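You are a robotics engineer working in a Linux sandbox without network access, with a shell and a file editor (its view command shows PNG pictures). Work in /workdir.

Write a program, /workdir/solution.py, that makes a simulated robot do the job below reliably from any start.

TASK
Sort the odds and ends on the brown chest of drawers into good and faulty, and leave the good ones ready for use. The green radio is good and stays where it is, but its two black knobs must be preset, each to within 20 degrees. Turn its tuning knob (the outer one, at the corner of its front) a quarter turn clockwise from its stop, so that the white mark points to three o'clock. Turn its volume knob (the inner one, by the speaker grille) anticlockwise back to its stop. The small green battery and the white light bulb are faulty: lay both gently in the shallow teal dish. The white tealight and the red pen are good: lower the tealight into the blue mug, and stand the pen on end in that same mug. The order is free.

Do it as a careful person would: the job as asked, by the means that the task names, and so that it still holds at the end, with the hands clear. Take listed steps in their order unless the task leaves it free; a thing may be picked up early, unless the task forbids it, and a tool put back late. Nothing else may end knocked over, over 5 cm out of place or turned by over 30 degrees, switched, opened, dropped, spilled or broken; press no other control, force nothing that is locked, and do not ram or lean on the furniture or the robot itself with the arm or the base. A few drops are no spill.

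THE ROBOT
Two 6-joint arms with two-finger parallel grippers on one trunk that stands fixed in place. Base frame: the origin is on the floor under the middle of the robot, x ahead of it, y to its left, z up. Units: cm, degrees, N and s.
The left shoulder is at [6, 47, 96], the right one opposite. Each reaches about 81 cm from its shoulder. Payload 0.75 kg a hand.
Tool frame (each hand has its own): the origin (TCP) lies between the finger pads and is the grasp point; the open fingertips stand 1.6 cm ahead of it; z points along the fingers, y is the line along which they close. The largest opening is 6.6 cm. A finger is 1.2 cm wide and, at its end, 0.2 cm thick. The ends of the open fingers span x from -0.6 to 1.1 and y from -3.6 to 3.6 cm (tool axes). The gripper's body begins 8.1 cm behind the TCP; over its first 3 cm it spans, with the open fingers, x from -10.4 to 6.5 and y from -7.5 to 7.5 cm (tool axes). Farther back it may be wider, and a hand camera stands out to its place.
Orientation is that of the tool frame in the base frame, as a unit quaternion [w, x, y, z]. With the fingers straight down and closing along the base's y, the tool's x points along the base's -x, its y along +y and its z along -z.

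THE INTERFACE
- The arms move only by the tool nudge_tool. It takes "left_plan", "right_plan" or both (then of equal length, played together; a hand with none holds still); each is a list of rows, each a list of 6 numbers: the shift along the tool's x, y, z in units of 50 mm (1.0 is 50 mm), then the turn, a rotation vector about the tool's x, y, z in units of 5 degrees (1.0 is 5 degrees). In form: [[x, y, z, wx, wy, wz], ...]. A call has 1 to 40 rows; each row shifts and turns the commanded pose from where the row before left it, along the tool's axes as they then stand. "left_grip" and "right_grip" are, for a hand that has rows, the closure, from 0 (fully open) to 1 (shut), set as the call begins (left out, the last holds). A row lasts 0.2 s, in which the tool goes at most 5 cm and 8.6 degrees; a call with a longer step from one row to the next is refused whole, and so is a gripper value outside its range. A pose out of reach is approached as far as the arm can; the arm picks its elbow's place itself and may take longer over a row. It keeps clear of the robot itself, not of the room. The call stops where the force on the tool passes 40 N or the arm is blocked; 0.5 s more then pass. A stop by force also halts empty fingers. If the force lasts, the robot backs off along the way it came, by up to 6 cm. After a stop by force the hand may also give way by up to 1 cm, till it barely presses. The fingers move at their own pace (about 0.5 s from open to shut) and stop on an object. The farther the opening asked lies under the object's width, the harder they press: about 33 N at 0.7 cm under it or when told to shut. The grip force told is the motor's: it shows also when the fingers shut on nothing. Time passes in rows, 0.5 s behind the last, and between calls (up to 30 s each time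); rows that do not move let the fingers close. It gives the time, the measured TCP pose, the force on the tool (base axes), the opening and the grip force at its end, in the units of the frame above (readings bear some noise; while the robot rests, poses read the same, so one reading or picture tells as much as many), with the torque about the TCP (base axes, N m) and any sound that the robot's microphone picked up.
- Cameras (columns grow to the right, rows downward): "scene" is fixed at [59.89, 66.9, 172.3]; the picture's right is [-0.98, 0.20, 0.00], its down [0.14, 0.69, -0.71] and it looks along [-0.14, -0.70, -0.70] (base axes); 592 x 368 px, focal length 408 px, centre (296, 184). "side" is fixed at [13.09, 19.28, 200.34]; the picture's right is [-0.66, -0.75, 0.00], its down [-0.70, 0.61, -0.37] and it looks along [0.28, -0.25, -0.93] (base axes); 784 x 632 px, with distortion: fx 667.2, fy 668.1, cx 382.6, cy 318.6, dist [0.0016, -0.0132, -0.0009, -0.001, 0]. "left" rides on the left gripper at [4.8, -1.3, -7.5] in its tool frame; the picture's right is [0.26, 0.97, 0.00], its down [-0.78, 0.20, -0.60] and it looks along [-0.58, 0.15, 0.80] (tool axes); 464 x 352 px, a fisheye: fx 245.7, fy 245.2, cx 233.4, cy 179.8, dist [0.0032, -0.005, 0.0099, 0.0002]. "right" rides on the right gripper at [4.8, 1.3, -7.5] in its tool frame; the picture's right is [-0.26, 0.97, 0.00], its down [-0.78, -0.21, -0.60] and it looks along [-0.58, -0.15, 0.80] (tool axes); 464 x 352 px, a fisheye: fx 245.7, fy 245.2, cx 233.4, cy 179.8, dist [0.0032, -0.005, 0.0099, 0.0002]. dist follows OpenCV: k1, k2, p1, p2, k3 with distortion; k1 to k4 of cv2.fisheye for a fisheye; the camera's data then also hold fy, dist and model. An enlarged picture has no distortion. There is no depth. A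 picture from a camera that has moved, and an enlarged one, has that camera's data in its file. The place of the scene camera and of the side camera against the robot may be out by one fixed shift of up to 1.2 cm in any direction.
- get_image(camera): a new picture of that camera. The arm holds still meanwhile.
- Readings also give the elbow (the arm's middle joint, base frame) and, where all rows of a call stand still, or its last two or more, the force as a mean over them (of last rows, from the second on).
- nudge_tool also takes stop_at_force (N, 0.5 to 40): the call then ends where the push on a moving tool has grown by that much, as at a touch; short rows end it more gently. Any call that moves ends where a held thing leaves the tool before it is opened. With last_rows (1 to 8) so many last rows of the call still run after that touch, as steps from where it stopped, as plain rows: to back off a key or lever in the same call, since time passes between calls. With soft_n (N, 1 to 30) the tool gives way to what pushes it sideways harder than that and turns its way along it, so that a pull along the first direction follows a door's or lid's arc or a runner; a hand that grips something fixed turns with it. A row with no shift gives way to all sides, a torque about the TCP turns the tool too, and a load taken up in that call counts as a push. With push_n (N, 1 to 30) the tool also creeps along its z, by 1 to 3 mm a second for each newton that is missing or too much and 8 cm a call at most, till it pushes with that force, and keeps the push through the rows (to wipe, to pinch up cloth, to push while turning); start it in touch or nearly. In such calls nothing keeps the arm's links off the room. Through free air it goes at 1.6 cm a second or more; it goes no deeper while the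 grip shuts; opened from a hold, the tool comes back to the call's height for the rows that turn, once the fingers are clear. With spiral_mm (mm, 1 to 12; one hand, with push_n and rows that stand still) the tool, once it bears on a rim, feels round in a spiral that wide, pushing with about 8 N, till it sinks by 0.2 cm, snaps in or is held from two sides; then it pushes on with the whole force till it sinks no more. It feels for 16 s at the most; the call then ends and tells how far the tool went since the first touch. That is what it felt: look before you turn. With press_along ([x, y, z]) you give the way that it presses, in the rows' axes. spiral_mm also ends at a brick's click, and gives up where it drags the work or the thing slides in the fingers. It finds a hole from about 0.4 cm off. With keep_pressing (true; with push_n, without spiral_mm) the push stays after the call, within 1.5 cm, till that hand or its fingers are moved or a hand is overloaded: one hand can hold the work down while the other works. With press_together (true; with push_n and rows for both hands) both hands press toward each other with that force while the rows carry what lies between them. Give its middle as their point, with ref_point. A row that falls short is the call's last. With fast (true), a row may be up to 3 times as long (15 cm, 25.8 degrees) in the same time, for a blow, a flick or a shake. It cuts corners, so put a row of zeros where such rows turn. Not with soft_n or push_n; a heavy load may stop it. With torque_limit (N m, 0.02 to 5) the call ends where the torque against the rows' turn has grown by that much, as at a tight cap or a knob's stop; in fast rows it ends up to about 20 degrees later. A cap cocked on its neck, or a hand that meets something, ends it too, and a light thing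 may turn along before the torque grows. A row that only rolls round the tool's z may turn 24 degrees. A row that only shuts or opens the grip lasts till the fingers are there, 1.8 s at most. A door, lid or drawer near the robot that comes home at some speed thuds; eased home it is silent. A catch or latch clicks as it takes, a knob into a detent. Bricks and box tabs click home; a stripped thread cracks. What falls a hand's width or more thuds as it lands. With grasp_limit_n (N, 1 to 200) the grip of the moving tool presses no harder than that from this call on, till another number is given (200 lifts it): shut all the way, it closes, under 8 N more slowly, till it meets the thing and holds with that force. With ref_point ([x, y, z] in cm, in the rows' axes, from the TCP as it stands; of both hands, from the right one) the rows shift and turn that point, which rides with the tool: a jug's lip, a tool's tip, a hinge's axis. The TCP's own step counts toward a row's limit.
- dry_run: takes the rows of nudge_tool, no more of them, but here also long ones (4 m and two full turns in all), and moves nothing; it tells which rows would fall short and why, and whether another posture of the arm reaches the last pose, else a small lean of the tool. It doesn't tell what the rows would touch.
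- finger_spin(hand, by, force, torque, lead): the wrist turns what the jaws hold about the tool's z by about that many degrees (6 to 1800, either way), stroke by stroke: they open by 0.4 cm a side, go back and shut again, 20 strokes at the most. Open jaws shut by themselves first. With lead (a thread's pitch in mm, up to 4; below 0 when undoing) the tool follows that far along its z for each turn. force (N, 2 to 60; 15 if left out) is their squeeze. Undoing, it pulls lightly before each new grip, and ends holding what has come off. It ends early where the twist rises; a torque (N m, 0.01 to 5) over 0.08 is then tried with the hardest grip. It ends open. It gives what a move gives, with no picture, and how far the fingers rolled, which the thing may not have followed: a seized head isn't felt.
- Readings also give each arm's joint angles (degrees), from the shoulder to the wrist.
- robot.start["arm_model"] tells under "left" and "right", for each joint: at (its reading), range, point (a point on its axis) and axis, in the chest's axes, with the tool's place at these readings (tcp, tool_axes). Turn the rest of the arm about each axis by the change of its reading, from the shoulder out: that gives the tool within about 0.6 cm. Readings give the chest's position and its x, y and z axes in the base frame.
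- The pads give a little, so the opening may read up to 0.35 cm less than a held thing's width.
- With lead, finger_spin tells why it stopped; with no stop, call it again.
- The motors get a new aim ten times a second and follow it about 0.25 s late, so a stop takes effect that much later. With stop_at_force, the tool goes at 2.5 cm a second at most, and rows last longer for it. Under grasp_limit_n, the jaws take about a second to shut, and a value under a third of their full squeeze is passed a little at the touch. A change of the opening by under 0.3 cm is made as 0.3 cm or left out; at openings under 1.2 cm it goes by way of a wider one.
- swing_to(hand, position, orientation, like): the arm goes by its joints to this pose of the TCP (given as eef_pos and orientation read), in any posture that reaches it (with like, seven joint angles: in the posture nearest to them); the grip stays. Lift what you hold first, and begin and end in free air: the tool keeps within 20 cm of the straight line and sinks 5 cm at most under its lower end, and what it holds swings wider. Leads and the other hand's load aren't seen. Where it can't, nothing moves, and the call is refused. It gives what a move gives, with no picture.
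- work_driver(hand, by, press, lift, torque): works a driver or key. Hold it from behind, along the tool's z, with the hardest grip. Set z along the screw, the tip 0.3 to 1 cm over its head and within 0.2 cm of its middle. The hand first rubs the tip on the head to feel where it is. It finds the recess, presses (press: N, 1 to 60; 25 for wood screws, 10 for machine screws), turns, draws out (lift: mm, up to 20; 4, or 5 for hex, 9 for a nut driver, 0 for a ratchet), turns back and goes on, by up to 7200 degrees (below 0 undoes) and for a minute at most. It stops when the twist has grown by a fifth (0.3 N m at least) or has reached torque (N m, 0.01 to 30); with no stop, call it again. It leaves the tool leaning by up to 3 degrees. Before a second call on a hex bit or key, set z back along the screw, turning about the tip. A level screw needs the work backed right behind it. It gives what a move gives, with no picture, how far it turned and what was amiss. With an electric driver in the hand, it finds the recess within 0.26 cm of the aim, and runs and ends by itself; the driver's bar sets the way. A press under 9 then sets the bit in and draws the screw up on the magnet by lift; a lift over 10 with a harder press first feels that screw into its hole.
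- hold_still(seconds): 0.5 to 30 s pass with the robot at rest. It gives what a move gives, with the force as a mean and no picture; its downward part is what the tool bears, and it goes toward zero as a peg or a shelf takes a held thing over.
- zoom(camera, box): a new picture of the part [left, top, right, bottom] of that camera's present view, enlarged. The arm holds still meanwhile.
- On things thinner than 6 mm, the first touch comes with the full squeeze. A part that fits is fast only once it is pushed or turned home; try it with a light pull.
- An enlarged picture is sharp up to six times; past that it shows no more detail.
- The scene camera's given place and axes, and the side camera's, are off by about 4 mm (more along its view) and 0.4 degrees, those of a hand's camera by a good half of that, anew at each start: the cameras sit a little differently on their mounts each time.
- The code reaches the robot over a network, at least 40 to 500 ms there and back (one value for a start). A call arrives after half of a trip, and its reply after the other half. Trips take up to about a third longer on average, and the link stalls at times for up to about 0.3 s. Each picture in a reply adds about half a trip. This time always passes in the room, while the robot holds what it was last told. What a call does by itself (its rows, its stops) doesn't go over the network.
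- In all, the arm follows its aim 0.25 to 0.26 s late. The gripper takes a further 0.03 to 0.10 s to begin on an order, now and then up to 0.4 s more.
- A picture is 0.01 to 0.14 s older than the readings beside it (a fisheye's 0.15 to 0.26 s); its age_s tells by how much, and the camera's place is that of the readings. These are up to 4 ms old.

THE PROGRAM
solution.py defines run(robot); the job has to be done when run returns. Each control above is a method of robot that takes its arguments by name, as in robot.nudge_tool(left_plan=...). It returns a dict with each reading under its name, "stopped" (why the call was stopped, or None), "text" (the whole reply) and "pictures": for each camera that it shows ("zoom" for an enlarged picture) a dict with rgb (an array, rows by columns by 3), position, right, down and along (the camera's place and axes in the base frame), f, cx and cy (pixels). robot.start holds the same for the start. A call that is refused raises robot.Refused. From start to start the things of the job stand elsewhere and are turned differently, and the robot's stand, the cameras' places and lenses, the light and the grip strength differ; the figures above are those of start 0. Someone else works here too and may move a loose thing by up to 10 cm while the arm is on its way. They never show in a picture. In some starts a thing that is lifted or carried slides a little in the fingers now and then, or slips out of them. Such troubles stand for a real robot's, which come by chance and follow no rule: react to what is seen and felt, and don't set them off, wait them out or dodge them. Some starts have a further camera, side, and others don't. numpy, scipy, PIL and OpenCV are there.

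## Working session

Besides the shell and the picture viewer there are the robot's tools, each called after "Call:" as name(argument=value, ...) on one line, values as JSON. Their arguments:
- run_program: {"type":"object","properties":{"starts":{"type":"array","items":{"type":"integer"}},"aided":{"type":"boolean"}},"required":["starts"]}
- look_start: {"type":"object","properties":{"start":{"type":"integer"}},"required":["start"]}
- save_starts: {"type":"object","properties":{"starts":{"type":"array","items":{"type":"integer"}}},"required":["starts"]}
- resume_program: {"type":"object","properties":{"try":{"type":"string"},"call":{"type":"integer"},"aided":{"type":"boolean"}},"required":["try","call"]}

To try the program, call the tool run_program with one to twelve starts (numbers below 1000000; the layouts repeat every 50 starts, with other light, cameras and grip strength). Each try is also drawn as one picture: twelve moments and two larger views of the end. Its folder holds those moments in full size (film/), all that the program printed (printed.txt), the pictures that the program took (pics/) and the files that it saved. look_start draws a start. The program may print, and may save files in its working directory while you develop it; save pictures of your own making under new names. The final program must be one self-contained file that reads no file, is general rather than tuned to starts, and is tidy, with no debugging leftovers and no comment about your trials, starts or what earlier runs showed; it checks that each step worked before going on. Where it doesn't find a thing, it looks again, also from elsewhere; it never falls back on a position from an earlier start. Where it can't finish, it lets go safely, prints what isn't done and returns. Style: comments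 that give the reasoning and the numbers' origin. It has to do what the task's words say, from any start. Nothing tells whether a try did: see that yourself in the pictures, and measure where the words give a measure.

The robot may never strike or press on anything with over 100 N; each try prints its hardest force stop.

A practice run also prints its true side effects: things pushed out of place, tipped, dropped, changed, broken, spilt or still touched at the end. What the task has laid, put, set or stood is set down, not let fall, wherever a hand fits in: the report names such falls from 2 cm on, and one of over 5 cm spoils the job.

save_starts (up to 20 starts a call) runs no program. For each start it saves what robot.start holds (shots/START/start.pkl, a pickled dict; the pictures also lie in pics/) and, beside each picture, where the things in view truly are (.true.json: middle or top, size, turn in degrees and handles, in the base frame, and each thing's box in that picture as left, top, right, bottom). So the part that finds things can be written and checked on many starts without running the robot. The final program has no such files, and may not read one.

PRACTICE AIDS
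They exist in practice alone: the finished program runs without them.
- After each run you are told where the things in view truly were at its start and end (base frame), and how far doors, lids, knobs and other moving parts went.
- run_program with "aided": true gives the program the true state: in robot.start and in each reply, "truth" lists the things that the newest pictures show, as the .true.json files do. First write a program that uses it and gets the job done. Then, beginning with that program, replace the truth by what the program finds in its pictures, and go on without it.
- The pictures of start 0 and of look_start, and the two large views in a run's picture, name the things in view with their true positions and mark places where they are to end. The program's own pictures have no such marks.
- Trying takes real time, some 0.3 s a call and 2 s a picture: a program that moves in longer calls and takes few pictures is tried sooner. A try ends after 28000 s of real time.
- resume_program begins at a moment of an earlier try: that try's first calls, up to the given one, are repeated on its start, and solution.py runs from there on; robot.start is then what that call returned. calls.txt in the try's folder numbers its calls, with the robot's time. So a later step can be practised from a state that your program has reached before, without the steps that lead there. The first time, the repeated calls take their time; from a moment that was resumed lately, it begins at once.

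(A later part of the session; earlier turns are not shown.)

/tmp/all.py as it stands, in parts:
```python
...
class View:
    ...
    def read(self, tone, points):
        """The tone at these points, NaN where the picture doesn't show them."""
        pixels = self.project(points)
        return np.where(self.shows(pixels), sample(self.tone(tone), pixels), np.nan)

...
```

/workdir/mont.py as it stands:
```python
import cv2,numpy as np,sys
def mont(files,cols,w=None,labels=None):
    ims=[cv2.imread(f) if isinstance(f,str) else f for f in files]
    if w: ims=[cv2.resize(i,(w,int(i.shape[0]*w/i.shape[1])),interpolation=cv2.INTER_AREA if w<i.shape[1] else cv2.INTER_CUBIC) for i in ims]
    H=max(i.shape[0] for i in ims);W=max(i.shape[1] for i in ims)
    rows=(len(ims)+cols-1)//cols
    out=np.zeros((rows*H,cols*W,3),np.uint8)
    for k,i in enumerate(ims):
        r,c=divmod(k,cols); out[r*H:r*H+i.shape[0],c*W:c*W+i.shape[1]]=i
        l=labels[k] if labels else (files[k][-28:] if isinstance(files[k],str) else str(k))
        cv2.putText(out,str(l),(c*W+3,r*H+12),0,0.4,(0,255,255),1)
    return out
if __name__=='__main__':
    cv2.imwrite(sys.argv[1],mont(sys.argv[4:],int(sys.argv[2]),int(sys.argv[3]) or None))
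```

View /workdir/runs/009_start1/film.png

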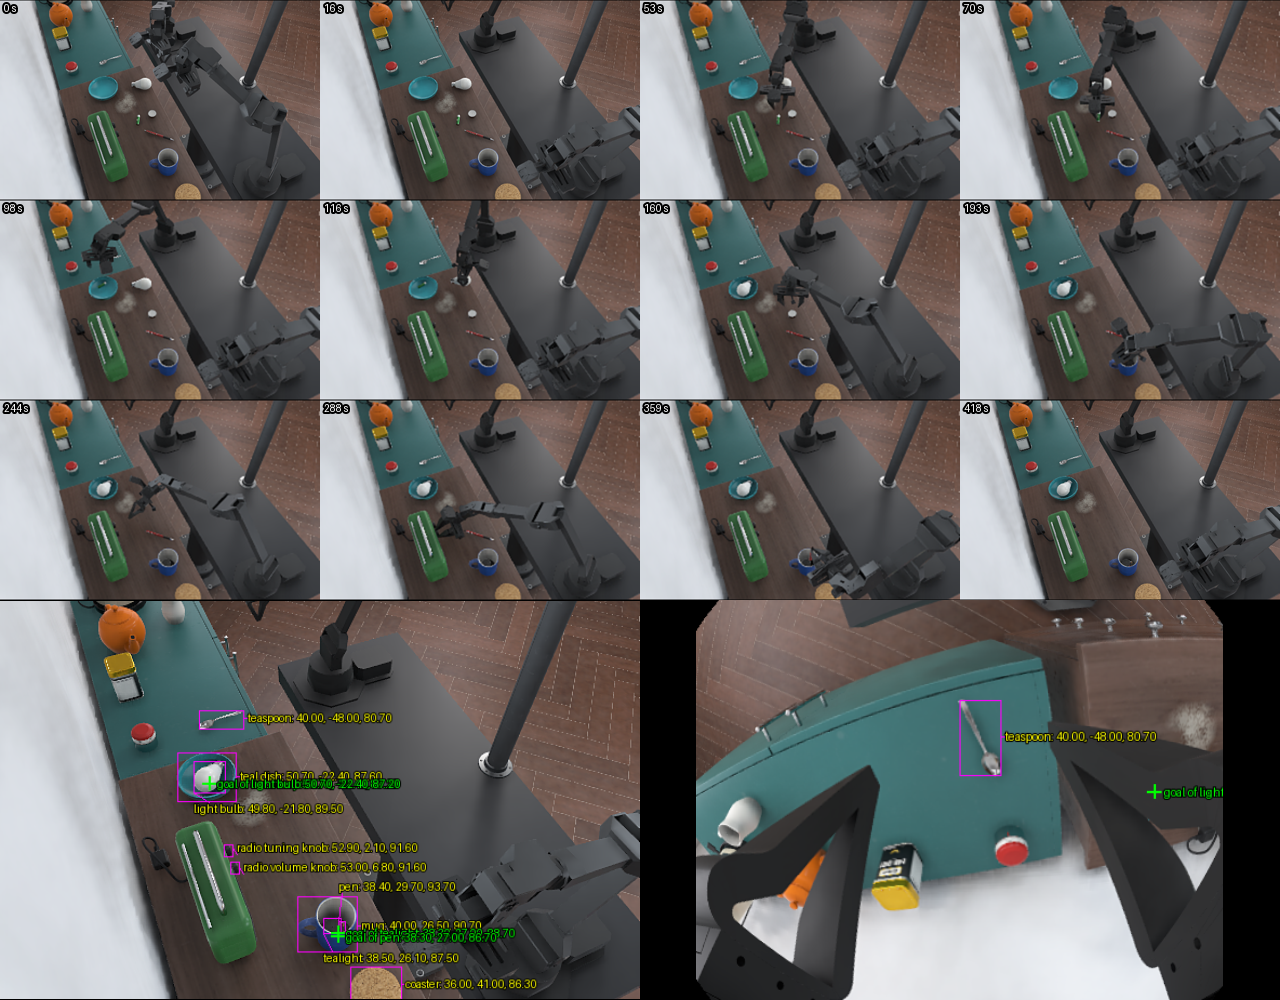

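Call:
run_program(starts=[5,6,7,8,9,10,11,12,14,15,16,17], aided=true)

```text
start 5: the program ran to its end; ended at 468 s after 178 calls; force stops 0; side effects: none; picture: runs/010_start5/film.png
truly, at the start (base frame, cm): radio tuning knob middle [53.1, -7.9, 91.6], turned to 0.0 degrees (shut 0.0, open 270.0); radio volume knob middle [53.1, -3.2, 91.6], turned to 90.0 degrees (shut 0.0, open 270.0); aa battery middle [45.3, -10.7, 86.7], turned -39.0 degrees; teal dish middle [56.7, -29.8, 87.6], turned -63.0 degrees; light bulb middle [36.1, -35.0, 88.9], turned 83.0 degrees; tealight middle [41.2, 6.7, 86.8], turned 44.0 degrees; mug middle [49.8, 24.8, 90.7], turned 88.0 degrees; pen middle [39.0, 15.2, 86.5], turned 0.0 degrees; mug top [49.7, 23.0, 86.7], turned 88.0 degrees; coaster middle [36.0, 31.0, 86.3], turned 0.0 degrees; radio middle [58.2, 2.0, 95.6], turned -90.0 degrees; top chest drawer middle [42.9, -2.0, 73.2], slid to 0.0 (shut 0.0, open 33.3)
truly, at the end (base frame, cm): radio tuning knob middle [53.2, -7.8, 91.6], turned to 89.9 degrees (shut 0.0, open 270.0); radio volume knob middle [53.2, -3.1, 91.6], turned to 0.0 degrees (shut 0.0, open 270.0); aa battery middle [57.5, -32.7, 87.3], turned 180.0 degrees; teal dish middle [56.7, -29.8, 87.6], turned -63.0 degrees; light bulb middle [56.4, -29.6, 89.5], turned 13.0 degrees; tealight middle [49.5, 23.1, 87.5], turned 48.0 degrees; mug middle [49.8, 24.8, 90.7], turned 89.0 degrees; pen middle [51.8, 21.0, 93.8], turned 134.0 degrees; mug top [49.7, 23.0, 86.7], turned 89.0 degrees; coaster middle [36.0, 31.0, 86.3], turned 0.0 degrees; teaspoon middle [40.0, -58.0, 80.7], turned 10.0 degrees
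truly, parts that move: radio tuning knob turns from 0 (shut) to 270 (open) degrees: 0 at the start, 0 to 89.9 on the way, 89.9 at the end; radio volume knob turns from 0 (shut) to 270 (open) degrees: 90 at the start, 0 to 90.7 on the way, 0 at the end; top chest drawer slides from 0 (shut) to 333 (open) mm: 0 at the start, 0 to 0 on the way, 0 at the end; dial turns from 0 (shut) to 355 (open) degrees: 0 at the start, 0 to 0 on the way, 0 at the end; second chest drawer slides from 0 (shut) to 333 (open) mm: 0 at the start, 0 to 0 on the way, 0 at the end
All done.
 179 calls, cpu 35

start 6: the program ran to its end; ended at 463 s after 186 calls; force stops 0; side effects: none; picture: runs/010_start6/film.png
truly, at the start (base frame, cm): radio tuning knob middle [53.1, -7.9, 91.6], turned to 0.0 degrees (shut 0.0, open 270.0); radio volume knob middle [53.1, -3.2, 91.6], turned to 90.0 degrees (shut 0.0, open 270.0); aa battery middle [44.2, -7.0, 86.7], turned -43.0 degrees; teal dish middle [62.8, -29.4, 87.6], turned -18.0 degrees; light bulb middle [35.0, -26.3, 88.9], turned -39.0 degrees; tealight middle [48.6, 1.8, 86.8], turned 166.0 degrees; mug middle [50.1, 32.9, 90.7], turned -167.0 degrees; pen middle [36.0, 4.7, 86.5], turned -3.0 degrees; mug top [51.8, 33.3, 86.7], turned -167.0 degrees; coaster middle [36.0, 31.0, 86.3], turned 0.0 degrees; radio middle [58.2, 2.0, 95.6], turned -90.0 degrees; top chest drawer middle [42.9, -2.0, 73.2], slid to 0.0 (shut 0.0, open 33.3)
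truly, at the end (base frame, cm): radio tuning knob middle [53.0, -7.9, 91.6], turned to 89.9 degrees (shut 0.0, open 270.0); radio volume knob middle [53.0, -3.2, 91.6], turned to 0.0 degrees (shut 0.0, open 270.0); aa battery middle [60.2, -30.5, 87.3], turned -45.0 degrees; teal dish middle [62.8, -29.4, 87.6], turned -18.0 degrees; light bulb middle [63.2, -28.7, 89.5], turned -34.0 degrees; tealight middle [51.4, 33.8, 87.5], turned -74.0 degrees; mug middle [50.0, 32.9, 90.7], turned -168.0 degrees; pen middle [51.3, 31.9, 92.7], turned 17.0 degrees; mug top [51.8, 33.3, 86.7], turned -168.0 degrees; coaster middle [36.0, 31.0, 86.3], turned 0.0 degrees; teaspoon middle [40.0, -58.0, 80.7], turned 10.0 degrees
truly, parts that move: radio tuning knob turns from 0 (shut) to 270 (open) degrees: 0 at the start, 0 to 90.5 on the way, 89.9 at the end; radio volume knob turns from 0 (shut) to 270 (open) degrees: 90 at the start, 0 to 90.2 on the way, 0 at the end; top chest drawer slides from 0 (shut) to 333 (open) mm: 0 at the start, 0 to 0 on the way, 0 at the end; dial turns from 0 (shut) to 355 (open) degrees: 0 at the start, 0 to 0 on the way, 0 at the end; second chest drawer slides from 0 (shut) to 333 (open) mm: 0 at the start, 0 to 0 on the way, 0 at the end
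All done.
 187 calls, cpu 37

start 7: the program ran to its end; ended at 453 s after 198 calls; force stops 1, the hardest at 40 N; side effects: none; picture: runs/010_start7/film.png
truly, at the start (base frame, cm): radio tuning knob middle [53.1, -2.9, 91.6], turned to 0.0 degrees (shut 0.0, open 270.0); radio volume knob middle [53.1, 1.8, 91.6], turned to 90.0 degrees (shut 0.0, open 270.0); aa battery middle [34.4, -23.9, 86.7], turned 16.0 degrees; teal dish middle [56.1, -21.3, 87.6], turned 132.0 degrees; light bulb middle [33.4, -33.3, 88.9], turned -25.0 degrees; tealight middle [39.1, 6.9, 86.8], turned 162.0 degrees; mug middle [48.3, 28.5, 90.7], turned -114.0 degrees; pen middle [43.8, 13.9, 86.5], turned 0.0 degrees; mug top [49.0, 30.1, 86.7], turned -114.0 degrees; radio middle [58.2, 7.0, 95.6], turned -90.0 degrees; coaster middle [36.0, 36.0, 86.3], turned 0.0 degrees; top chest drawer middle [42.9, 3.0, 73.2], slid to 0.0 (shut 0.0, open 33.3)
truly, at the end (base frame, cm): radio tuning knob middle [53.1, -2.7, 91.6], turned to 90.2 degrees (shut 0.0, open 270.0); radio volume knob middle [53.1, 2.0, 91.6], turned to 0.2 degrees (shut 0.0, open 270.0); aa battery middle [53.9, -23.5, 87.3], turned -30.0 degrees; teal dish middle [56.1, -21.3, 87.6], turned 132.0 degrees; light bulb middle [55.9, -20.2, 89.5], turned -1.0 degrees; tealight middle [49.1, 29.8, 87.5], turned 163.0 degrees; mug middle [48.3, 28.5, 90.7], turned -114.0 degrees; pen middle [48.4, 29.4, 92.5], turned 76.0 degrees; mug top [49.0, 30.1, 86.7], turned -114.0 degrees; coaster middle [36.0, 36.0, 86.3], turned 0.0 degrees; teaspoon middle [40.0, -53.0, 80.7], turned 10.0 degrees; dial middle [62.0, -52.0, 84.8], turned to 0.0 degrees (shut 0.0, open 355.0)
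truly, parts that move: radio tuning knob turns from 0 (shut) to 270 (open) degrees: 0 at the start, 0 to 90.6 on the way, 90.2 at the end; radio volume knob turns from 0 (shut) to 270 (open) degrees: 90 at the start, 0.1 to 92.9 on the way, 0.2 at the end; top chest drawer slides from 0 (shut) to 333 (open) mm: 0 at the start, 0 to 0 on the way, 0 at the end; dial turns from 0 (shut) to 355 (open) degrees: 0 at the start, 0 to 0 on the way, 0 at the end; second chest drawer slides from 0 (shut) to 333 (open) mm: 0 at the start, 0 to 0 on the way, 0 at the end
Trouble: the right arm was stopped: stopped in row 5 (right hand): the force on the tool passed its limit at 40 N (the readings are from after the stop); the commanded pose is now the measured one.
Trouble: no clear way for the hand.
All done.
 199 calls, cpu 35

start 8: the program ran to its end; ended at 463 s after 185 calls; force stops 0; side effects: none; picture: runs/010_start8/film.png
truly, at the start (base frame, cm): radio tuning knob middle [53.1, -7.9, 91.6], turned to 0.0 degrees (shut 0.0, open 270.0); radio volume knob middle [53.1, -3.2, 91.6], turned to 90.0 degrees (shut 0.0, open 270.0); aa battery middle [46.4, -6.9, 86.7], turned 53.0 degrees; teal dish middle [56.3, -29.8, 87.6], turned -83.0 degrees; light bulb middle [33.3, -35.5, 88.9], turned 5.0 degrees; tealight middle [34.9, -0.9, 86.8], turned -164.0 degrees; mug middle [51.1, 29.3, 90.7], turned 134.0 degrees; pen middle [48.2, 18.7, 86.5], turned -170.0 degrees; mug top [52.3, 28.0, 86.7], turned 134.0 degrees; coaster middle [36.0, 31.0, 86.3], turned 0.0 degrees; radio middle [58.2, 2.0, 95.6], turned -90.0 degrees; teaspoon middle [40.0, -58.0, 80.7], turned 10.0 degrees
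truly, at the end (base frame, cm): radio tuning knob middle [53.1, -7.8, 91.6], turned to 90.1 degrees (shut 0.0, open 270.0); radio volume knob middle [53.1, -3.2, 91.6], turned to 0.0 degrees (shut 0.0, open 270.0); aa battery middle [56.7, -32.7, 87.3], turned 15.0 degrees; teal dish middle [56.3, -29.8, 87.6], turned -83.0 degrees; light bulb middle [55.5, -29.2, 89.5], turned 29.0 degrees; tealight middle [52.7, 28.0, 87.5], turned -160.0 degrees; mug middle [51.1, 29.3, 90.7], turned 134.0 degrees; pen middle [52.8, 27.1, 92.7], turned -22.0 degrees; mug top [52.3, 28.0, 86.7], turned 134.0 degrees; coaster middle [36.0, 31.0, 86.3], turned 0.0 degrees; teaspoon middle [40.0, -58.0, 80.7], turned 10.0 degrees
truly, parts that move: radio tuning knob turns from 0 (shut) to 270 (open) degrees: 0 at the start, 0 to 90.4 on the way, 90.1 at the end; radio volume knob turns from 0 (shut) to 270 (open) degrees: 90 at the start, 0 to 92.2 on the way, 0 at the end; top chest drawer slides from 0 (shut) to 333 (open) mm: 0 at the start, 0 to 0 on the way, 0 at the end; dial turns from 0 (shut) to 355 (open) degrees: 0 at the start, 0 to 0 on the way, 0 at the end; second chest drawer slides from 0 (shut) to 333 (open) mm: 0 at the start, 0 to 0 on the way, 0 at the end
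All done.
 186 calls, cpu 32

start 9: the program ran to its end; ended at 461 s after 193 calls; force stops 0; side effects: none; picture: runs/010_start9/film.png
truly, at the start (base frame, cm): radio tuning knob middle [58.1, -7.9, 91.6], turned to 0.0 degrees (shut 0.0, open 270.0); radio volume knob middle [58.1, -3.2, 91.6], turned to 90.0 degrees (shut 0.0, open 270.0); aa battery middle [36.3, -14.4, 86.7], turned -92.0 degrees; teal dish middle [65.2, -30.0, 87.6], turned -93.0 degrees; light bulb middle [52.2, -25.3, 88.9], turned -73.0 degrees; tealight middle [34.7, -0.9, 86.8], turned 36.0 degrees; mug middle [56.5, 29.1, 90.7], turned 117.0 degrees; pen middle [37.9, 21.1, 86.5], turned 154.0 degrees; mug top [57.3, 27.5, 86.7], turned 117.0 degrees; coaster middle [41.0, 31.0, 86.3], turned 0.0 degrees; radio middle [63.2, 2.0, 95.6], turned -90.0 degrees
truly, at the end (base frame, cm): radio tuning knob middle [58.1, -7.9, 91.6], turned to 90.2 degrees (shut 0.0, open 270.0); radio volume knob middle [58.1, -3.2, 91.6], turned to 0.0 degrees (shut 0.0, open 270.0); aa battery middle [65.5, -33.3, 87.3], turned -180.0 degrees; teal dish middle [65.2, -30.0, 87.6], turned -93.0 degrees; light bulb middle [65.6, -29.4, 89.5], turned 164.0 degrees; tealight middle [57.4, 27.1, 87.5], turned 50.0 degrees; mug middle [56.5, 29.1, 90.7], turned 117.0 degrees; pen middle [57.1, 30.5, 93.8], turned -68.0 degrees; mug top [57.3, 27.5, 86.7], turned 117.0 degrees; coaster middle [41.0, 31.0, 86.3], turned 0.0 degrees; teaspoon middle [45.0, -58.0, 80.7], turned 10.0 degrees
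truly, parts that move: radio tuning knob turns from 0 (shut) to 270 (open) degrees: 0 at the start, 0 to 90.8 on the way, 90.2 at the end; radio volume knob turns from 0 (shut) to 270 (open) degrees: 90 at the start, -0 to 90.3 on the way, 0 at the end; top chest drawer slides from 0 (shut) to 333 (open) mm: 0 at the start, 0 to 0 on the way, 0 at the end; second chest drawer slides from 0 (shut) to 333 (open) mm: 0 at the start, 0 to 0 on the way, 0 at the end; dial turns from 0 (shut) to 355 (open) degrees: 0 at the start, 0 to 0 on the way, 0 at the end
Trouble: the tealight isn't where it was.
All done.
 194 calls, cpu 32

start 10: the program ran to its end; ended at 435 s after 175 calls; force stops 0; side effects: none; picture: runs/010_start10/film.png
truly, at the start (base frame, cm): radio tuning knob middle [53.1, -7.9, 91.6], turned to 0.0 degrees (shut 0.0, open 270.0); radio volume knob middle [53.1, -3.2, 91.6], turned to 90.0 degrees (shut 0.0, open 270.0); aa battery middle [29.8, -13.1, 86.7], turned -52.0 degrees; teal dish middle [56.4, -31.4, 87.6], turned 11.0 degrees; light bulb middle [38.8, -37.4, 88.9], turned -146.0 degrees; tealight middle [37.4, -4.4, 86.8], turned -121.0 degrees; mug middle [54.3, 27.4, 90.7], turned -36.0 degrees; pen middle [33.6, 13.3, 86.5], turned -50.0 degrees; mug top [52.8, 28.5, 86.7], turned -36.0 degrees; coaster middle [36.0, 31.0, 86.3], turned 0.0 degrees; radio middle [58.2, 2.0, 95.6], turned -90.0 degrees; radio cord middle [66.9, -13.0, 90.1]; radio plug middle [67.0, -13.0, 88.1], turned 0.0 degrees
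truly, at the end (base frame, cm): radio tuning knob middle [53.0, -7.8, 91.6], turned to 89.9 degrees (shut 0.0, open 270.0); radio volume knob middle [53.0, -3.1, 91.6], turned to 0.0 degrees (shut 0.0, open 270.0); aa battery middle [57.0, -34.2, 87.3], turned 180.0 degrees; teal dish middle [56.4, -31.4, 87.6], turned 11.0 degrees; light bulb middle [56.4, -30.7, 89.5], turned 178.0 degrees; tealight middle [53.5, 27.6, 87.5], turned -89.0 degrees; mug middle [54.3, 27.4, 90.7], turned -36.0 degrees; pen middle [52.8, 31.3, 93.7], turned -90.0 degrees; mug top [52.8, 28.5, 86.7], turned -36.0 degrees; coaster middle [36.0, 31.0, 86.3], turned 0.0 degrees; teaspoon middle [40.0, -58.0, 80.7], turned 10.0 degrees
truly, parts that move: radio tuning knob turns from 0 (shut) to 270 (open) degrees: 0 at the start, 0 to 89.9 on the way, 89.9 at the end; radio volume knob turns from 0 (shut) to 270 (open) degrees: 90 at the start, -0 to 91.4 on the way, 0 at the end; top chest drawer slides from 0 (shut) to 333 (open) mm: 0 at the start, 0 to 0 on the way, 0 at the end; dial turns from 0 (shut) to 355 (open) degrees: 0 at the start, 0 to 0 on the way, 0 at the end; second chest drawer slides from 0 (shut) to 333 (open) mm: 0 at the start, 0 to 0 on the way, 0 at the end
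All done.
 176 calls, cpu 30

start 11: the program ran to its end; ended at 400 s after 176 calls; force stops 0; side effects: none; picture: runs/010_start11/film.png
truly, at the start (base frame, cm): radio tuning knob middle [53.1, -12.9, 91.6], turned to 0.0 degrees (shut 0.0, open 270.0); radio volume knob middle [53.1, -8.2, 91.6], turned to 90.0 degrees (shut 0.0, open 270.0); aa battery middle [47.2, -16.1, 86.7], turned 59.0 degrees; teal dish middle [55.2, -38.8, 87.6], turned 70.0 degrees; light bulb middle [36.4, -18.7, 88.9], turned -158.0 degrees; tealight middle [41.2, -7.6, 86.8], turned 34.0 degrees; mug middle [55.6, 17.8, 90.7], turned -100.0 degrees; pen middle [43.1, 3.7, 86.5], turned -60.0 degrees; mug top [55.9, 19.6, 86.7], turned -100.0 degrees; coaster middle [36.0, 26.0, 86.3], turned 0.0 degrees; radio middle [58.2, -3.0, 95.6], turned -90.0 degrees; radio cord middle [66.9, -18.0, 90.1]; top chest drawer middle [42.9, -7.0, 73.2], slid to 0.0 (shut 0.0, open 33.3); radio plug middle [67.0, -18.0, 88.1], turned 0.0 degrees
truly, at the end (base frame, cm): radio tuning knob middle [53.1, -12.7, 91.6], turned to 90.2 degrees (shut 0.0, open 270.0); radio volume knob middle [53.2, -8.1, 91.6], turned to 0.0 degrees (shut 0.0, open 270.0); aa battery middle [54.6, -41.8, 87.3], turned -1.0 degrees; teal dish middle [55.2, -38.8, 87.6], turned 70.0 degrees; light bulb middle [55.6, -38.3, 89.5], turned 148.0 degrees; tealight middle [56.1, 18.8, 87.5], turned 50.0 degrees; mug middle [55.6, 17.8, 90.7], turned -100.0 degrees; pen middle [53.9, 21.8, 93.7], turned -45.0 degrees; mug top [55.9, 19.6, 86.7], turned -100.0 degrees; coaster middle [36.0, 26.0, 86.3], turned 0.0 degrees; teaspoon middle [40.0, -63.0, 80.7], turned 10.0 degrees
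truly, parts that move: radio tuning knob turns from 0 (shut) to 270 (open) degrees: 0 at the start, 0 to 90.8 on the way, 90.2 at the end; radio volume knob turns from 0 (shut) to 270 (open) degrees: 90 at the start, 0 to 90.5 on the way, 0 at the end; top chest drawer slides from 0 (shut) to 333 (open) mm: 0 at the start, 0 to 0 on the way, 0 at the end; dial turns from 0 (shut) to 355 (open) degrees: 0 at the start, 0 to 0 on the way, 0 at the end
All done.
 177 calls, cpu 28

start 12: the program ran to its end; ended at 455 s after 184 calls; force stops 0; side effects: none; picture: runs/010_start12/film.png
truly, at the start (base frame, cm): radio tuning knob middle [53.1, -7.9, 91.6], turned to 0.0 degrees (shut 0.0, open 270.0); radio volume knob middle [53.1, -3.2, 91.6], turned to 90.0 degrees (shut 0.0, open 270.0); aa battery middle [37.2, -20.6, 86.7], turned -168.0 degrees; teal dish middle [61.3, -30.8, 87.6], turned 3.0 degrees; light bulb middle [35.9, -36.5, 88.9], turned 91.0 degrees; tealight middle [46.1, -4.1, 86.8], turned -176.0 degrees; mug middle [61.9, 26.3, 90.7], turned 30.0 degrees; pen middle [32.7, 14.2, 86.5], turned -101.0 degrees; mug top [60.3, 25.4, 86.7], turned 30.0 degrees; coaster middle [36.0, 31.0, 86.3], turned 0.0 degrees; radio middle [58.2, 2.0, 95.6], turned -90.0 degrees
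truly, at the end (base frame, cm): radio tuning knob middle [53.1, -7.8, 91.6], turned to 89.9 degrees (shut 0.0, open 270.0); radio volume knob middle [53.1, -3.1, 91.6], turned to 0.2 degrees (shut 0.0, open 270.0); aa battery middle [59.2, -32.6, 87.3], turned 119.0 degrees; teal dish middle [61.2, -30.8, 87.6], turned 3.0 degrees; light bulb middle [62.1, -30.9, 89.5], turned 89.0 degrees; tealight middle [60.7, 24.7, 87.5], turned -167.0 degrees; mug middle [61.9, 26.3, 90.7], turned 29.0 degrees; pen middle [58.6, 27.7, 93.7], turned -77.0 degrees; mug top [60.3, 25.4, 86.7], turned 29.0 degrees; coaster middle [36.0, 31.0, 86.3], turned 0.0 degrees; teaspoon middle [40.0, -58.0, 80.7], turned 10.0 degrees
truly, parts that move: radio tuning knob turns from 0 (shut) to 270 (open) degrees: 0 at the start, 0 to 89.9 on the way, 89.9 at the end; radio volume knob turns from 0 (shut) to 270 (open) degrees: 90 at the start, 0.2 to 90 on the way, 0.2 at the end; top chest drawer slides from 0 (shut) to 333 (open) mm: 0 at the start, 0 to 0 on the way, 0 at the end; dial turns from 0 (shut) to 355 (open) degrees: 0 at the start, 0 to 0 on the way, 0 at the end
Trouble: the pen isn't where it was.
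All done.
 185 calls, cpu 34

start 14: the program ran to its end; ended at 435 s after 184 calls; force stops 0; side effects: none; picture: runs/010_start14/film.png
truly, at the start (base frame, cm): radio tuning knob middle [58.1, -12.9, 91.6], turned to 0.0 degrees (shut 0.0, open 270.0); radio volume knob middle [58.1, -8.2, 91.6], turned to 90.0 degrees (shut 0.0, open 270.0); aa battery middle [46.6, -9.7, 86.7], turned -100.0 degrees; teal dish middle [66.3, -34.5, 87.6], turned 138.0 degrees; light bulb middle [47.6, -30.8, 88.9], turned -70.0 degrees; tealight middle [35.0, 0.8, 86.8], turned 173.0 degrees; mug middle [56.4, 27.4, 90.7], turned 62.0 degrees; pen middle [40.4, 11.5, 86.5], turned 62.0 degrees; mug top [55.6, 25.8, 86.7], turned 62.0 degrees; coaster middle [41.0, 26.0, 86.3], turned 0.0 degrees; radio middle [63.2, -3.0, 95.6], turned -90.0 degrees
truly, at the end (base frame, cm): radio tuning knob middle [58.1, -12.9, 91.6], turned to 90.1 degrees (shut 0.0, open 270.0); radio volume knob middle [58.1, -8.2, 91.6], turned to 0.6 degrees (shut 0.0, open 270.0); aa battery middle [64.7, -37.8, 87.3], turned 150.0 degrees; teal dish middle [66.3, -34.5, 87.6], turned 138.0 degrees; light bulb middle [67.1, -33.9, 89.5], turned 135.0 degrees; tealight middle [55.6, 25.6, 87.5], turned -158.0 degrees; mug middle [56.4, 27.4, 90.7], turned 62.0 degrees; pen middle [53.5, 27.2, 93.3], turned 20.0 degrees; mug top [55.6, 25.8, 86.7], turned 62.0 degrees; coaster middle [41.0, 26.0, 86.3], turned 0.0 degrees; teaspoon middle [45.0, -63.0, 80.7], turned 10.0 degrees
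truly, parts that move: radio tuning knob turns from 0 (shut) to 270 (open) degrees: 0 at the start, 0 to 90.2 on the way, 90.1 at the end; radio volume knob turns from 0 (shut) to 270 (open) degrees: 90 at the start, 0.6 to 90.7 on the way, 0.6 at the end; top chest drawer slides from 0 (shut) to 333 (open) mm: 0 at the start, 0 to 0 on the way, 0 at the end; second chest drawer slides from 0 (shut) to 333 (open) mm: 0 at the start, 0 to 0 on the way, 0 at the end; dial turns from 0 (shut) to 355 (open) degrees: 0 at the start, 0 to 0 on the way, 0 at the end
All done.
 185 calls, cpu 36

start 15: the program ran to its end; ended at 445 s after 187 calls; force stops 0; side effects: none; picture: runs/010_start15/film.png
truly, at the start (base frame, cm): radio tuning knob middle [53.1, -7.9, 91.6], turned to 0.0 degrees (shut 0.0, open 270.0); radio volume knob middle [53.1, -3.2, 91.6], turned to 90.0 degrees (shut 0.0, open 270.0); aa battery middle [47.7, -7.8, 86.7], turned -67.0 degrees; teal dish middle [47.8, -33.6, 87.6], turned 86.0 degrees; light bulb middle [32.6, -36.1, 88.9], turned -76.0 degrees; tealight middle [34.7, 18.3, 86.8], turned -153.0 degrees; mug middle [51.1, 27.6, 90.7], turned -111.0 degrees; pen middle [48.3, 9.4, 86.5], turned 123.0 degrees; mug top [51.7, 29.3, 86.7], turned -111.0 degrees; coaster middle [36.0, 31.0, 86.3], turned 0.0 degrees; radio middle [58.2, 2.0, 95.6], turned -90.0 degrees; radio cord middle [66.9, -13.0, 90.1]; radio plug middle [67.0, -13.0, 88.1], turned 0.0 degrees
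truly, at the end (base frame, cm): radio tuning knob middle [53.2, -7.8, 91.6], turned to 90.0 degrees (shut 0.0, open 270.0); radio volume knob middle [53.2, -3.1, 91.6], turned to 0.0 degrees (shut 0.0, open 270.0); aa battery middle [48.0, -37.3, 87.3], turned -178.0 degrees; teal dish middle [47.8, -33.6, 87.6], turned 86.0 degrees; light bulb middle [48.3, -32.9, 89.5], turned 149.0 degrees; tealight middle [51.7, 29.5, 87.5], turned -152.0 degrees; mug middle [51.1, 27.6, 90.7], turned -111.0 degrees; pen middle [53.2, 29.8, 92.7], turned 73.0 degrees; mug top [51.7, 29.3, 86.7], turned -111.0 degrees; coaster middle [36.0, 31.0, 86.3], turned 0.0 degrees; teaspoon middle [40.0, -58.0, 80.7], turned 10.0 degrees
truly, parts that move: radio tuning knob turns from 0 (shut) to 270 (open) degrees: 0 at the start, 0 to 92.2 on the way, 90 at the end; radio volume knob turns from 0 (shut) to 270 (open) degrees: 90 at the start, 0 to 90.3 on the way, 0 at the end; top chest drawer slides from 0 (shut) to 333 (open) mm: 0 at the start, 0 to 0 on the way, 0 at the end; dial turns from 0 (shut) to 355 (open) degrees: 0 at the start, 0 to 0 on the way, 0 at the end; second chest drawer slides from 0 (shut) to 333 (open) mm: 0 at the start, 0 to 0 on the way, 0 at the end
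Trouble: the tealight has been moved.
All done.
 188 calls, cpu 30

start 16: the program ran to its end; ended at 479 s after 182 calls; force stops 0; side effects: none; picture: runs/010_start16/film.png
truly, at the start (base frame, cm): radio tuning knob middle [58.1, -7.9, 91.6], turned to 0.0 degrees (shut 0.0, open 270.0); radio volume knob middle [58.1, -3.2, 91.6], turned to 90.0 degrees (shut 0.0, open 270.0); aa battery middle [46.0, -9.8, 86.7], turned -26.0 degrees; teal dish middle [67.3, -27.4, 87.6], turned -76.0 degrees; light bulb middle [49.5, -36.4, 88.9], turned 21.0 degrees; tealight middle [40.3, 6.5, 86.8], turned -111.0 degrees; mug middle [63.6, 21.0, 90.7], turned -9.0 degrees; pen middle [50.9, 7.1, 86.5], turned 88.0 degrees; mug top [61.8, 21.3, 86.7], turned -9.0 degrees; coaster middle [41.0, 31.0, 86.3], turned 0.0 degrees; radio middle [63.2, 2.0, 95.6], turned -90.0 degrees
truly, at the end (base frame, cm): radio tuning knob middle [58.1, -7.8, 91.6], turned to 90.0 degrees (shut 0.0, open 270.0); radio volume knob middle [58.1, -3.2, 91.6], turned to 0.0 degrees (shut 0.0, open 270.0); aa battery middle [66.8, -30.3, 87.3], turned 0.0 degrees; teal dish middle [67.3, -27.4, 87.6], turned -76.0 degrees; light bulb middle [68.3, -26.1, 89.5], turned 135.0 degrees; tealight middle [62.1, 20.6, 87.5], turned -99.0 degrees; mug middle [63.6, 21.0, 90.7], turned -9.0 degrees; pen middle [61.7, 24.1, 93.8], turned 89.0 degrees; mug top [61.8, 21.3, 86.7], turned -9.0 degrees; coaster middle [41.0, 31.0, 86.3], turned 0.0 degrees; teaspoon middle [45.0, -58.0, 80.7], turned 10.0 degrees
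truly, parts that move: radio tuning knob turns from 0 (shut) to 270 (open) degrees: 0 at the start, 0 to 91.5 on the way, 90 at the end; radio volume knob turns from 0 (shut) to 270 (open) degrees: 90 at the start, 0 to 90.6 on the way, 0 at the end; top chest drawer slides from 0 (shut) to 333 (open) mm: 0 at the start, 0 to 0 on the way, 0 at the end; second chest drawer slides from 0 (shut) to 333 (open) mm: 0 at the start, 0 to 0 on the way, 0 at the end; dial turns from 0 (shut) to 355 (open) degrees: 0 at the start, 0 to 0 on the way, 0 at the end
All done.
 183 calls, cpu 31

start 17: the program ran to its end; ended at 426 s after 178 calls; force stops 1, the hardest at 40 N; side effects: none; picture: runs/010_start17/film.png
truly, at the start (base frame, cm): radio tuning knob middle [53.1, -12.9, 91.6], turned to 0.0 degrees (shut 0.0, open 270.0); radio volume knob middle [53.1, -8.2, 91.6], turned to 90.0 degrees (shut 0.0, open 270.0); aa battery middle [30.9, -12.1, 86.7], turned -94.0 degrees; teal dish middle [51.0, -36.5, 87.6], turned -65.0 degrees; light bulb middle [32.8, -32.0, 88.9], turned 169.0 degrees; tealight middle [42.4, -1.7, 86.8], turned 152.0 degrees; mug middle [54.3, 20.0, 90.7], turned -57.0 degrees; pen middle [33.2, 16.1, 86.5], turned -12.0 degrees; mug top [53.3, 21.5, 86.7], turned -57.0 degrees; coaster middle [36.0, 26.0, 86.3], turned 0.0 degrees; radio middle [58.2, -3.0, 95.6], turned -90.0 degrees; radio cord middle [66.9, -18.0, 90.1]; top chest drawer middle [42.9, -7.0, 73.2], slid to 0.0 (shut 0.0, open 33.3)
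truly, at the end (base frame, cm): radio tuning knob middle [53.0, -12.9, 91.6], turned to 89.9 degrees (shut 0.0, open 270.0); radio volume knob middle [53.0, -8.2, 91.6], turned to 0.0 degrees (shut 0.0, open 270.0); aa battery middle [51.4, -39.3, 87.3], turned -179.0 degrees; teal dish middle [51.0, -36.5, 87.6], turned -65.0 degrees; light bulb middle [51.1, -35.9, 89.5], turned 163.0 degrees; tealight middle [53.4, 20.7, 87.5], turned 166.0 degrees; mug middle [54.3, 20.0, 90.7], turned -57.0 degrees; pen middle [53.4, 24.3, 93.7], turned -101.0 degrees; mug top [53.3, 21.5, 86.7], turned -57.0 degrees; coaster middle [36.0, 26.0, 86.3], turned 0.0 degrees; teaspoon middle [40.0, -63.0, 80.7], turned 10.0 degrees
truly, parts that move: radio tuning knob turns from 0 (shut) to 270 (open) degrees: 0 at the start, 0 to 89.9 on the way, 89.9 at the end; radio volume knob turns from 0 (shut) to 270 (open) degrees: 90 at the start, 0 to 90.6 on the way, 0 at the end; top chest drawer slides from 0 (shut) to 333 (open) mm: 0 at the start, 0 to 0 on the way, 0 at the end; second chest drawer slides from 0 (shut) to 333 (open) mm: 0 at the start, 0 to 0 on the way, 0 at the end; dial turns from 0 (shut) to 355 (open) degrees: 0 at the start, 0 to 0 on the way, 0 at the end
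All done.
 179 calls, cpu 29
```

```bash
cd /workdir && python3 mv.py $(cd runs; ls -d 010*| sed 's/$/\//' | tr -d /) 2>&1 | grep -v "tealight.*-6\.\|tealight.*-5\." | cut -c1-200; cat runs/010_start7/debug.txt | head -30; cat rc.py
```

```text
runs/010_start10
  165-166 pen [52.8 30.7 93.8]+[ 0.   0.6 -0.1] tilt 98 hand [53. 32. 97.]
runs/010_start11
runs/010_start12
  35-36 aa battery [ 59.  -32.8  87.3]+[0.3 0.2 0. ] tilt 64 hand [ 59. -33.  88.]
  146-147 pen [32.7 14.2 86.5]+[ 2.1 -6.   0. ] tilt 0 hand [34. 23. 93.]
  172-173 pen [58.5 27.1 93.8]+[ 0.1  0.6 -0.1] tilt 87 hand [57. 26. 99.]
runs/010_start14
  35-36 aa battery [ 65.  -37.4  87.5]+[-0.2 -0.4 -0.2] tilt 31 hand [ 64. -38.  88.]
  57-58 light bulb [ 67.  -33.8  90.2]+[ 0.1 -0.1 -0.7] tilt 0 hand [ 65. -33.  90.]
  174-175 pen [55.4 28.1 94.2]+[-0.4  0.5 -0.4] tilt 86 hand [54. 28. 97.]
  175-176 pen [55.  28.6 93.8]+[-1.5 -1.4 -0.5] tilt 94 hand [ 52.  23. 100.]
runs/010_start15
  36-37 aa battery [ 48.  -37.3  87.7]+[ 0.   0.  -0.4] tilt 91 hand [ 48. -37.  89.]
  63-64 tealight [34.7 18.3 86.8]+[-1.  -7.1  0. ] tilt 0 hand [35. 18. 90.]
  176-177 pen [53.6 27.5 93.9]+[-0.1  2.5 -1.1] tilt 65 hand [54. 29. 98.]
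  177-178 pen [53.5 30.  92.8]+[-0.3 -0.2 -0.1] tilt 58 hand [ 56.  35. 100.]
runs/010_start16
  33-34 aa battery [ 66.8 -30.3  87.9]+[ 0.   0.  -0.6] tilt 16 hand [ 67. -31.  88.]
runs/010_start17
  151 [] stopped in row 1 (left hand): the force on the tool passed its limit at 40 N (the readings are from after the stop); the commanded pose is now the measured one
  168-169 pen [53.2 23.9 93.8]+[ 0.2  0.4 -0.1] tilt 97 hand [54. 26. 98.]
runs/010_start5
runs/010_start6
  36-37 aa battery [ 60.  -30.7  87.9]+[ 0.2  0.2 -0.6] tilt 28 hand [ 60. -31.  89.]
  176-177 pen [53.5 31.4 94.1]+[-2.5 -0.2 -0.9] tilt 111 hand [53. 32. 98.]
  177-178 pen [51.  31.2 93.2]+[ 0.3  0.7 -0.5] tilt 120 hand [ 48.  29. 102.]
runs/010_start7
  105 [] stopped in row 5 (right hand): the force on the tool passed its limit at 40 N (the readings are from after the stop); the commanded pose is now the measured one
  188-189 pen [49.1 32.9 93.8]+[-0.5  0.   0. ] tilt 92 hand [50. 34. 99.]
  189-190 pen [48.6 32.9 93.8]+[-0.2 -3.5 -1.3] tilt 57 hand [ 51.  40. 103.]
runs/010_start8
  59-60 light bulb [ 55.8 -29.2  89.7]+[-0.3  0.  -0.2] tilt 0 hand [ 58. -29.  90.]
  175-176 pen [49.6 27.8 93.8]+[ 2.8 -1.2 -1. ] tilt 102 hand [50. 30. 98.]
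  176-177 pen [52.4 26.6 92.8]+[ 0.4  0.5 -0.1] tilt 110 hand [ 48.  35. 102.]
runs/010_start9
  33-34 aa battery [ 65.6 -32.9  87.7]+[-0.1 -0.4 -0.4] tilt 39 hand [ 65. -33.  88.]
  57-58 light bulb [ 65.4 -29.3  89.8]+[ 0.2 -0.1 -0.3] tilt 0 hand [ 64. -30.  90.]
  64-65 tealight [34.7 -0.9 86.8]+[ 4.  -4.7  0. ] tilt 0 hand [33. -1. 90.]
#18 transfer ['battery']
#18 pick ['battery']
#31 set_down ['right', 'dish']
#39 release ['right', 'dish']
#43 transfer ['bulb']
#43 pick ['bulb']
#52 set_down ['right', 'dish']
#61 release ['right', 'dish']
#65 transfer ['tealight']
#65 pick ['tealight']
#76 set_down ['left', 'mug']
#88 release ['left', 'mug']
#90 seen_in_mug ['tealight']
#92 preset_knobs []
#94 stroke ['tuning', 52.0]
Trouble: the right arm was stopped: stopped in row 5 (right hand): the force on the tool passed its limit at 40 N (the readings are from after the stop); the commanded pose is now the measured one.
#106 recover []
#109 preset_knobs []
#111 stroke ['tuning', 52.0]
#124 stroke ['tuning', 37.07525075259386]
#137 stroke ['volume', -52.0]
#150 stroke ['volume', -40.898313281571035]
#163 transfer ['pen']
#163 pick ['pen']
#174 set_down ['left', 'mug']
Trouble: no clear way for the hand.
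#175 recover []
#177 transfer ['pen']
#177 set_down ['left', 'mug']
#189 release ['left', 'mug']
# controller trace: python3 rc.py RUN first last
exec(open('rp.py').read().split("if __name__")[0])
lo,hi=int(sys.argv[2]),int(sys.argv[3]);done=[]
def hook(R,G,job,cam,v):
    if R.i>hi:raise Done('')
    if done:return
    done.append(1);f=G['Arm'].follow
    def follow(a,path,free=True,**k):
        q0=a.joints.copy()
        try:f(a,path,free,**k)
        finally:
            if lo<=R.i<=hi:
                e=apply(forward(a.hand,a.joints),PAD_TIP)-apply(forward(a.hand,path[-1]),PAD_TIP)
                print(R.i,'F' if free else 'c','want',(path[-1]-q0).round(1),'qerr',(a.joints-path[-1]).round(1),'tip',e.round(2),'lag',(a.joints-inverse(a.hand,a.command)).round(1),a.joints[2:].round() if len(path)>5 else '')
    G['Arm'].follow=follow
replay(sys.argv[1],hook)
```

```bash
cd /workdir && cat > ft.py <<'EOF'
# forces over calls: ft.py RUN first last hand
exec(open('dev.py').read())
d=glob.glob(f'runs/{sys.argv[1]}*')[0];L=pickle.load(open(d+'/log.pkl','rb'));h=sys.argv[4]
for i in range(int(sys.argv[2]),int(sys.argv[3])+1):
    n,a,r=L[i]
    if n!='nudge_tool' or h+'_plan' not in a:print(i,n,a.get('camera',''));continue
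    print(i,len(a[h+'_plan']),'grip',a.get(h+'_grip'),'pos',r[h+'_eef_pos'],'F',r[h+'_ft_force'],'M',r[h+'_moment'],'w',r[h+'_width'],r[h+'_grasp_force'],(r['stopped'] or '')[:20])
EOF
python3 ft.py 010_start7 94 122 right; python3 rc.py 010_start7 94 106; echo; python3 ft.py 010_start17 143 156 left;python3 rc.py 010_start17 143 156
```

```text
94 nudge_tool 
95 40 grip 0.40909090909090906 pos [47.3, -1.32, 95.5] F [3.8, 3.6, 5.2] M [0.03, -0.11, 0.21] w 3.9 0.1 
96 2 grip 0.40909090909090906 pos [47.1, -1.67, 94.32] F [2.3, 5.9, 4.9] M [-0.1, 0.11, -0.14] w 3.9 0.0 
97 get_image right
98 9 grip None pos [49.75, -2.38, 93.12] F [-15.2, -26.1, 1.2] M [-0.17, 0.01, -0.34] w 3.9 0.2 
99 4 grip None pos [50.18, -2.97, 92.49] F [1.5, 2.3, 3.4] M [-0.06, -0.05, -0.04] w 3.9 0.1 
100 2 grip None pos [50.22, -3.14, 92.25] F [4.3, 8.1, 2.5] M [0.03, -0.03, 0.12] w 3.9 0.0 
101 2 grip None pos [50.36, -3.27, 92.32] F [-13.1, -23.9, -0.3] M [0.12, -0.13, 0.31] w 3.9 0.1 
102 get_image right
103 4 grip None pos [51.44, -3.51, 92.46] F [-16.7, -25.4, 1.0] M [-0.24, -0.06, -0.28] w 3.9 0.1 
104 2 grip None pos [51.39, -3.53, 91.94] F [2.8, 5.5, 4.7] M [-0.15, -0.03, -0.13] w 3.9 0.1 
105 5 grip None pos [52.2, -3.55, 91.98] F [-13.1, -23.0, -0.7] M [0.22, -0.08, 0.3] w 3.9 0.1 stopped in row 5 (ri
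106 3 grip 0.2272727272727273 pos [52.27, -3.82, 92.24] F [-1.0, 1.5, 5.3] M [0.17, 0.07, 0.38] w 4.92 0.0 
107 3 grip 0.2272727272727273 pos [52.26, -3.83, 92.24] F [-1.7, 2.4, 5.3] M [0.17, 0.12, 0.29] w 4.94 0.1 
108 6 grip None pos [50.01, -2.97, 94.29] F [14.1, 22.7, -4.1] M [0.14, -0.09, 0.32] w 5.09 0.0 
109 8 grip 0.0 pos [45.18, -1.29, 95.82] F [13.6, 27.7, -3.1] M [0.26, 0.08, 0.28] w 6.59 0.1 
110 get_image right
111 8 grip 0.40909090909090906 pos [48.12, -2.42, 94.31] F [-11.6, -21.2, -0.2] M [0.03, -0.1, 0.22] w 3.9 0.1 
112 get_image right
113 7 grip None pos [50.39, -2.99, 92.66] F [-15.8, -26.0, 0.3] M [-0.11, 0.11, -0.35] w 3.9 0.0 
114 get_image right
115 4 grip None pos [51.44, -3.31, 92.15] F [-14.1, -21.3, 1.7] M [-0.13, 0.2, -0.32] w 3.9 0.1 
116 5 grip None pos [52.32, -3.62, 91.48] F [-22.1, -28.7, 3.2] M [0.14, -0.13, 0.48] w 3.78 0.0 
117 3 grip 1.0 pos [52.66, -3.75, 91.31] F [-19.2, -27.8, 0.8] M [0.14, -0.13, 0.36] w 2.7 9.9 
118 3 grip 1.0 pos [52.67, -3.75, 91.31] F [-18.4, -26.7, 0.9] M [0.09, -0.15, 0.38] w 2.7 9.6 
119 23 grip None pos [53.03, -5.17, 92.14] F [11.5, 16.6, -4.2] M [-0.23, -0.02, -0.34] w 2.7 9.2 
120 3 grip 0.40909090909090906 pos [52.99, -5.21, 91.98] F [11.0, 16.9, -5.0] M [-0.12, 0.08, -0.37] w 3.9 0.0 
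121 11 grip None pos [48.05, -6.26, 94.54] F [11.6, 15.7, -3.5] M [0.19, 0.16, 0.25] w 3.9 0.0 
122 20 grip 0.0 pos [45.12, -1.26, 95.26] F [-10.8, -26.9, -1.0] M [0.2, -0.13, 0.27] w 6.59 0.0 
94 F want [ 65.1 -59.1  27.7 -57.5  46.3  89.1] qerr [ 1.4  0.3  0.7 -0.4 -0.3  1.2] tip [ 0.04  0.38 -0.46] lag [ 1.5  0.8  0.1 -1.  -0.4  1.3] [ 98.  -4. 106.   5.]
96 F want [ 66.7  74.9 -48.  -65.1 -27.8  64.4] qerr [ 0.9  0.3 -1.2 -0.7  0.7  0.8] tip [-0.47  0.72  0.58] lag [ 0.   0.  -1.4  0.5  0.6 -0.4] [ 49. -59.  79.  65.]
98 F want [-3.6  1.8 -0.4  0.3 -3.4 -1.6] qerr [ 1.  -0.2 -0.5 -0.4  0.  -0.1] tip [-0.57  0.88  0.63] lag [ 0.2 -0.3 -0.3  0.5  0.5 -0.2] [ 48. -59.  75.  63.]
99 F want [-1.   0.2  0.5  0.4 -0.   0.1] qerr [ 0.2  0.  -0.1 -0.  -0.1 -0.5] tip [-0.16  0.27 -0.  ] lag [ 0.2 -0.2 -1.2  0.6  0.3 -0.7] 
100 F want [-0.2 -0.   0.1  0.   0.1  0.5] qerr [ 0.1  0.1  0.3 -0.  -0.2 -0.3] tip [-0.12  0.09 -0.25] lag [ 0.3 -0.1 -1.   0.5  0.2 -0.9] 
101 F want [-0.1 -0.1 -0.3  0.   0.2  0.3] qerr [-0.  -0.   0.4 -0.1 -0.3  0.2] tip [ 0.02 -0.04 -0.18] lag [ 0.2 -0.2  0.2  0.5 -0.  -0.6] 
103 F want [-0.9  0.9 -1.2  0.1 -0.6 -0.7] qerr [ 0.  -0.3 -0.3 -0.1  0.1  0.2] tip [0.06 0.05 0.46] lag [ 0.2 -0.4 -0.1  0.4  0.6 -0.4] 
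104 F want [-0.   0.3  0.3  0.1 -0.1 -0.2] qerr [ 0.   0.2 -0.3  0.1  0.1  0.2] tip [ 0.    0.02 -0.06] lag [ 0.2 -0.2 -1.3  0.5  0.7 -0.2] 
105 c want [-1.2  1.1 -1.  -0.2 -1.2 -0.7] qerr [ 0.5 -0.3 -0.6  0.4  0.5 -0.8] tip [-0.37  0.41  0.61] lag [-0.2  0.3 -1.4  0.6  0.2 -1.6] 
Trouble: the right arm was stopped: stopped in row 5 (right hand): the force on the tool passed its limit at 40 N (the readings are from after the stop); the commanded pose is now the measured one.


143 40 grip 0.5454545454545454 pos [24.45, 17.07, 93.82] F [0.8, -2.1, 7.3] M [0.31, 0.0, 0.18] w 2.98 0.0 
144 2 grip 0.5454545454545454 pos [24.43, 17.08, 93.78] F [0.3, -1.0, 6.3] M [0.29, 0.02, 0.24] w 2.98 0.1 
145 get_image left
146 8 grip None pos [26.88, 16.47, 89.49] F [-0.7, -1.9, 8.4] M [0.24, -0.01, 0.25] w 2.98 0.2 
147 2 grip None pos [27.22, 16.84, 89.34] F [-0.6, 1.0, 6.0] M [-0.2, 0.06, -0.15] w 2.98 0.1 
148 get_image left
149 4 grip None pos [27.86, 16.73, 88.27] F [-5.8, 10.3, 2.3] M [0.27, -0.02, 0.26] w 2.98 0.1 
150 4 grip None pos [28.18, 16.52, 87.78] F [-9.0, 10.5, 10.4] M [0.51, 0.06, 0.39] w 3.0 1.2 
151 3 grip 1.0 pos [28.43, 16.66, 87.77] F [1.5, 2.9, -4.3] M [-0.24, 0.11, -0.26] w 1.1 32.9 stopped in row 1 (le
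152 3 grip 1.0 pos [28.36, 16.62, 87.78] F [-0.9, 3.4, 0.1] M [-0.3, -0.01, -0.22] w 1.1 33.2 
153 7 grip None pos [28.43, 16.96, 90.82] F [1.1, -0.6, -11.5] M [-0.3, -0.01, -0.24] w 1.1 33.0 
154 get_image left
155 40 grip None pos [42.44, 29.21, 99.4] F [-15.9, 2.4, -3.1] M [0.06, -0.33, 0.09] w 1.1 33.2 
156 13 grip None pos [47.1, 32.38, 109.06] F [0.2, -0.7, -7.5] M [0.13, -0.27, 0.22] w 1.1 33.2 
144 F want [-75.   18.5  29.7  42.2 -58.2 -89. ] qerr [-0.6 -0.2 -0.1  0.8 -0.  -0.7] tip [-0.12 -0.32  0.28] lag [ 0.1 -0.9 -0.4  0.2  0.4  0. ] [129.  42.  46. -87.]
146 F want [ 5.3  7.8  0.9  5.6 -8.7 -4. ] qerr [-0.8 -0.2  0.   0.1 -0.2 -0. ] tip [-0.42 -0.38  0.11] lag [-0.1 -1.  -0.3  0.1  0.3  0.2] [130.  48.  37. -91.]
147 F want [ 0.8  0.2 -0.  -0.1  0.2  0. ] qerr [-0.2  0.1  0.   0.1  0.1 -0.1] tip [-0.07  0.01 -0.04] lag [-0.1 -0.9 -0.3  0.2 -0.1  0.1] 
149 F want [ 1.1  2.2 -0.1  2.1 -1.9 -2. ] qerr [-0.2 -0.1  0.1 -0.   0.2 -0.1] tip [-0.1   0.05 -0.02] lag [-0.2 -0.9  0.4  0.   0.5  0.1] 
150 c want [ 0.7  1.5 -0.   1.7 -1.4 -1.5] qerr [-0.2 -0.4 -0.1 -0.6  0.3  0.4] tip [-0.1  -0.11  0.3 ] lag [-0.3 -1.4  0.2 -0.5  0.7  0.5] 
153 c want [ 0.  -3.5 -1.7 -5.   3.4  6.4] qerr [ 0.1 -1.1  0.3 -0.2  0.7  0.3] tip [0.04 0.36 0.52] lag [-0.  -0.1  0.7 -0.6  0.5  0.6] [128.  46.  39. -87.]
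156 F want [ 65.2  16.8 -54.  -90.4  58.1   8.6] qerr [ 0.9 -0.9  0.1 -0.   0.8 -0.2] tip [-0.23  0.71  0.61] lag [ 0.8  0.9  0.5 -0.5  0.7  0.2] [ 74. -45.  98. -78.]
```

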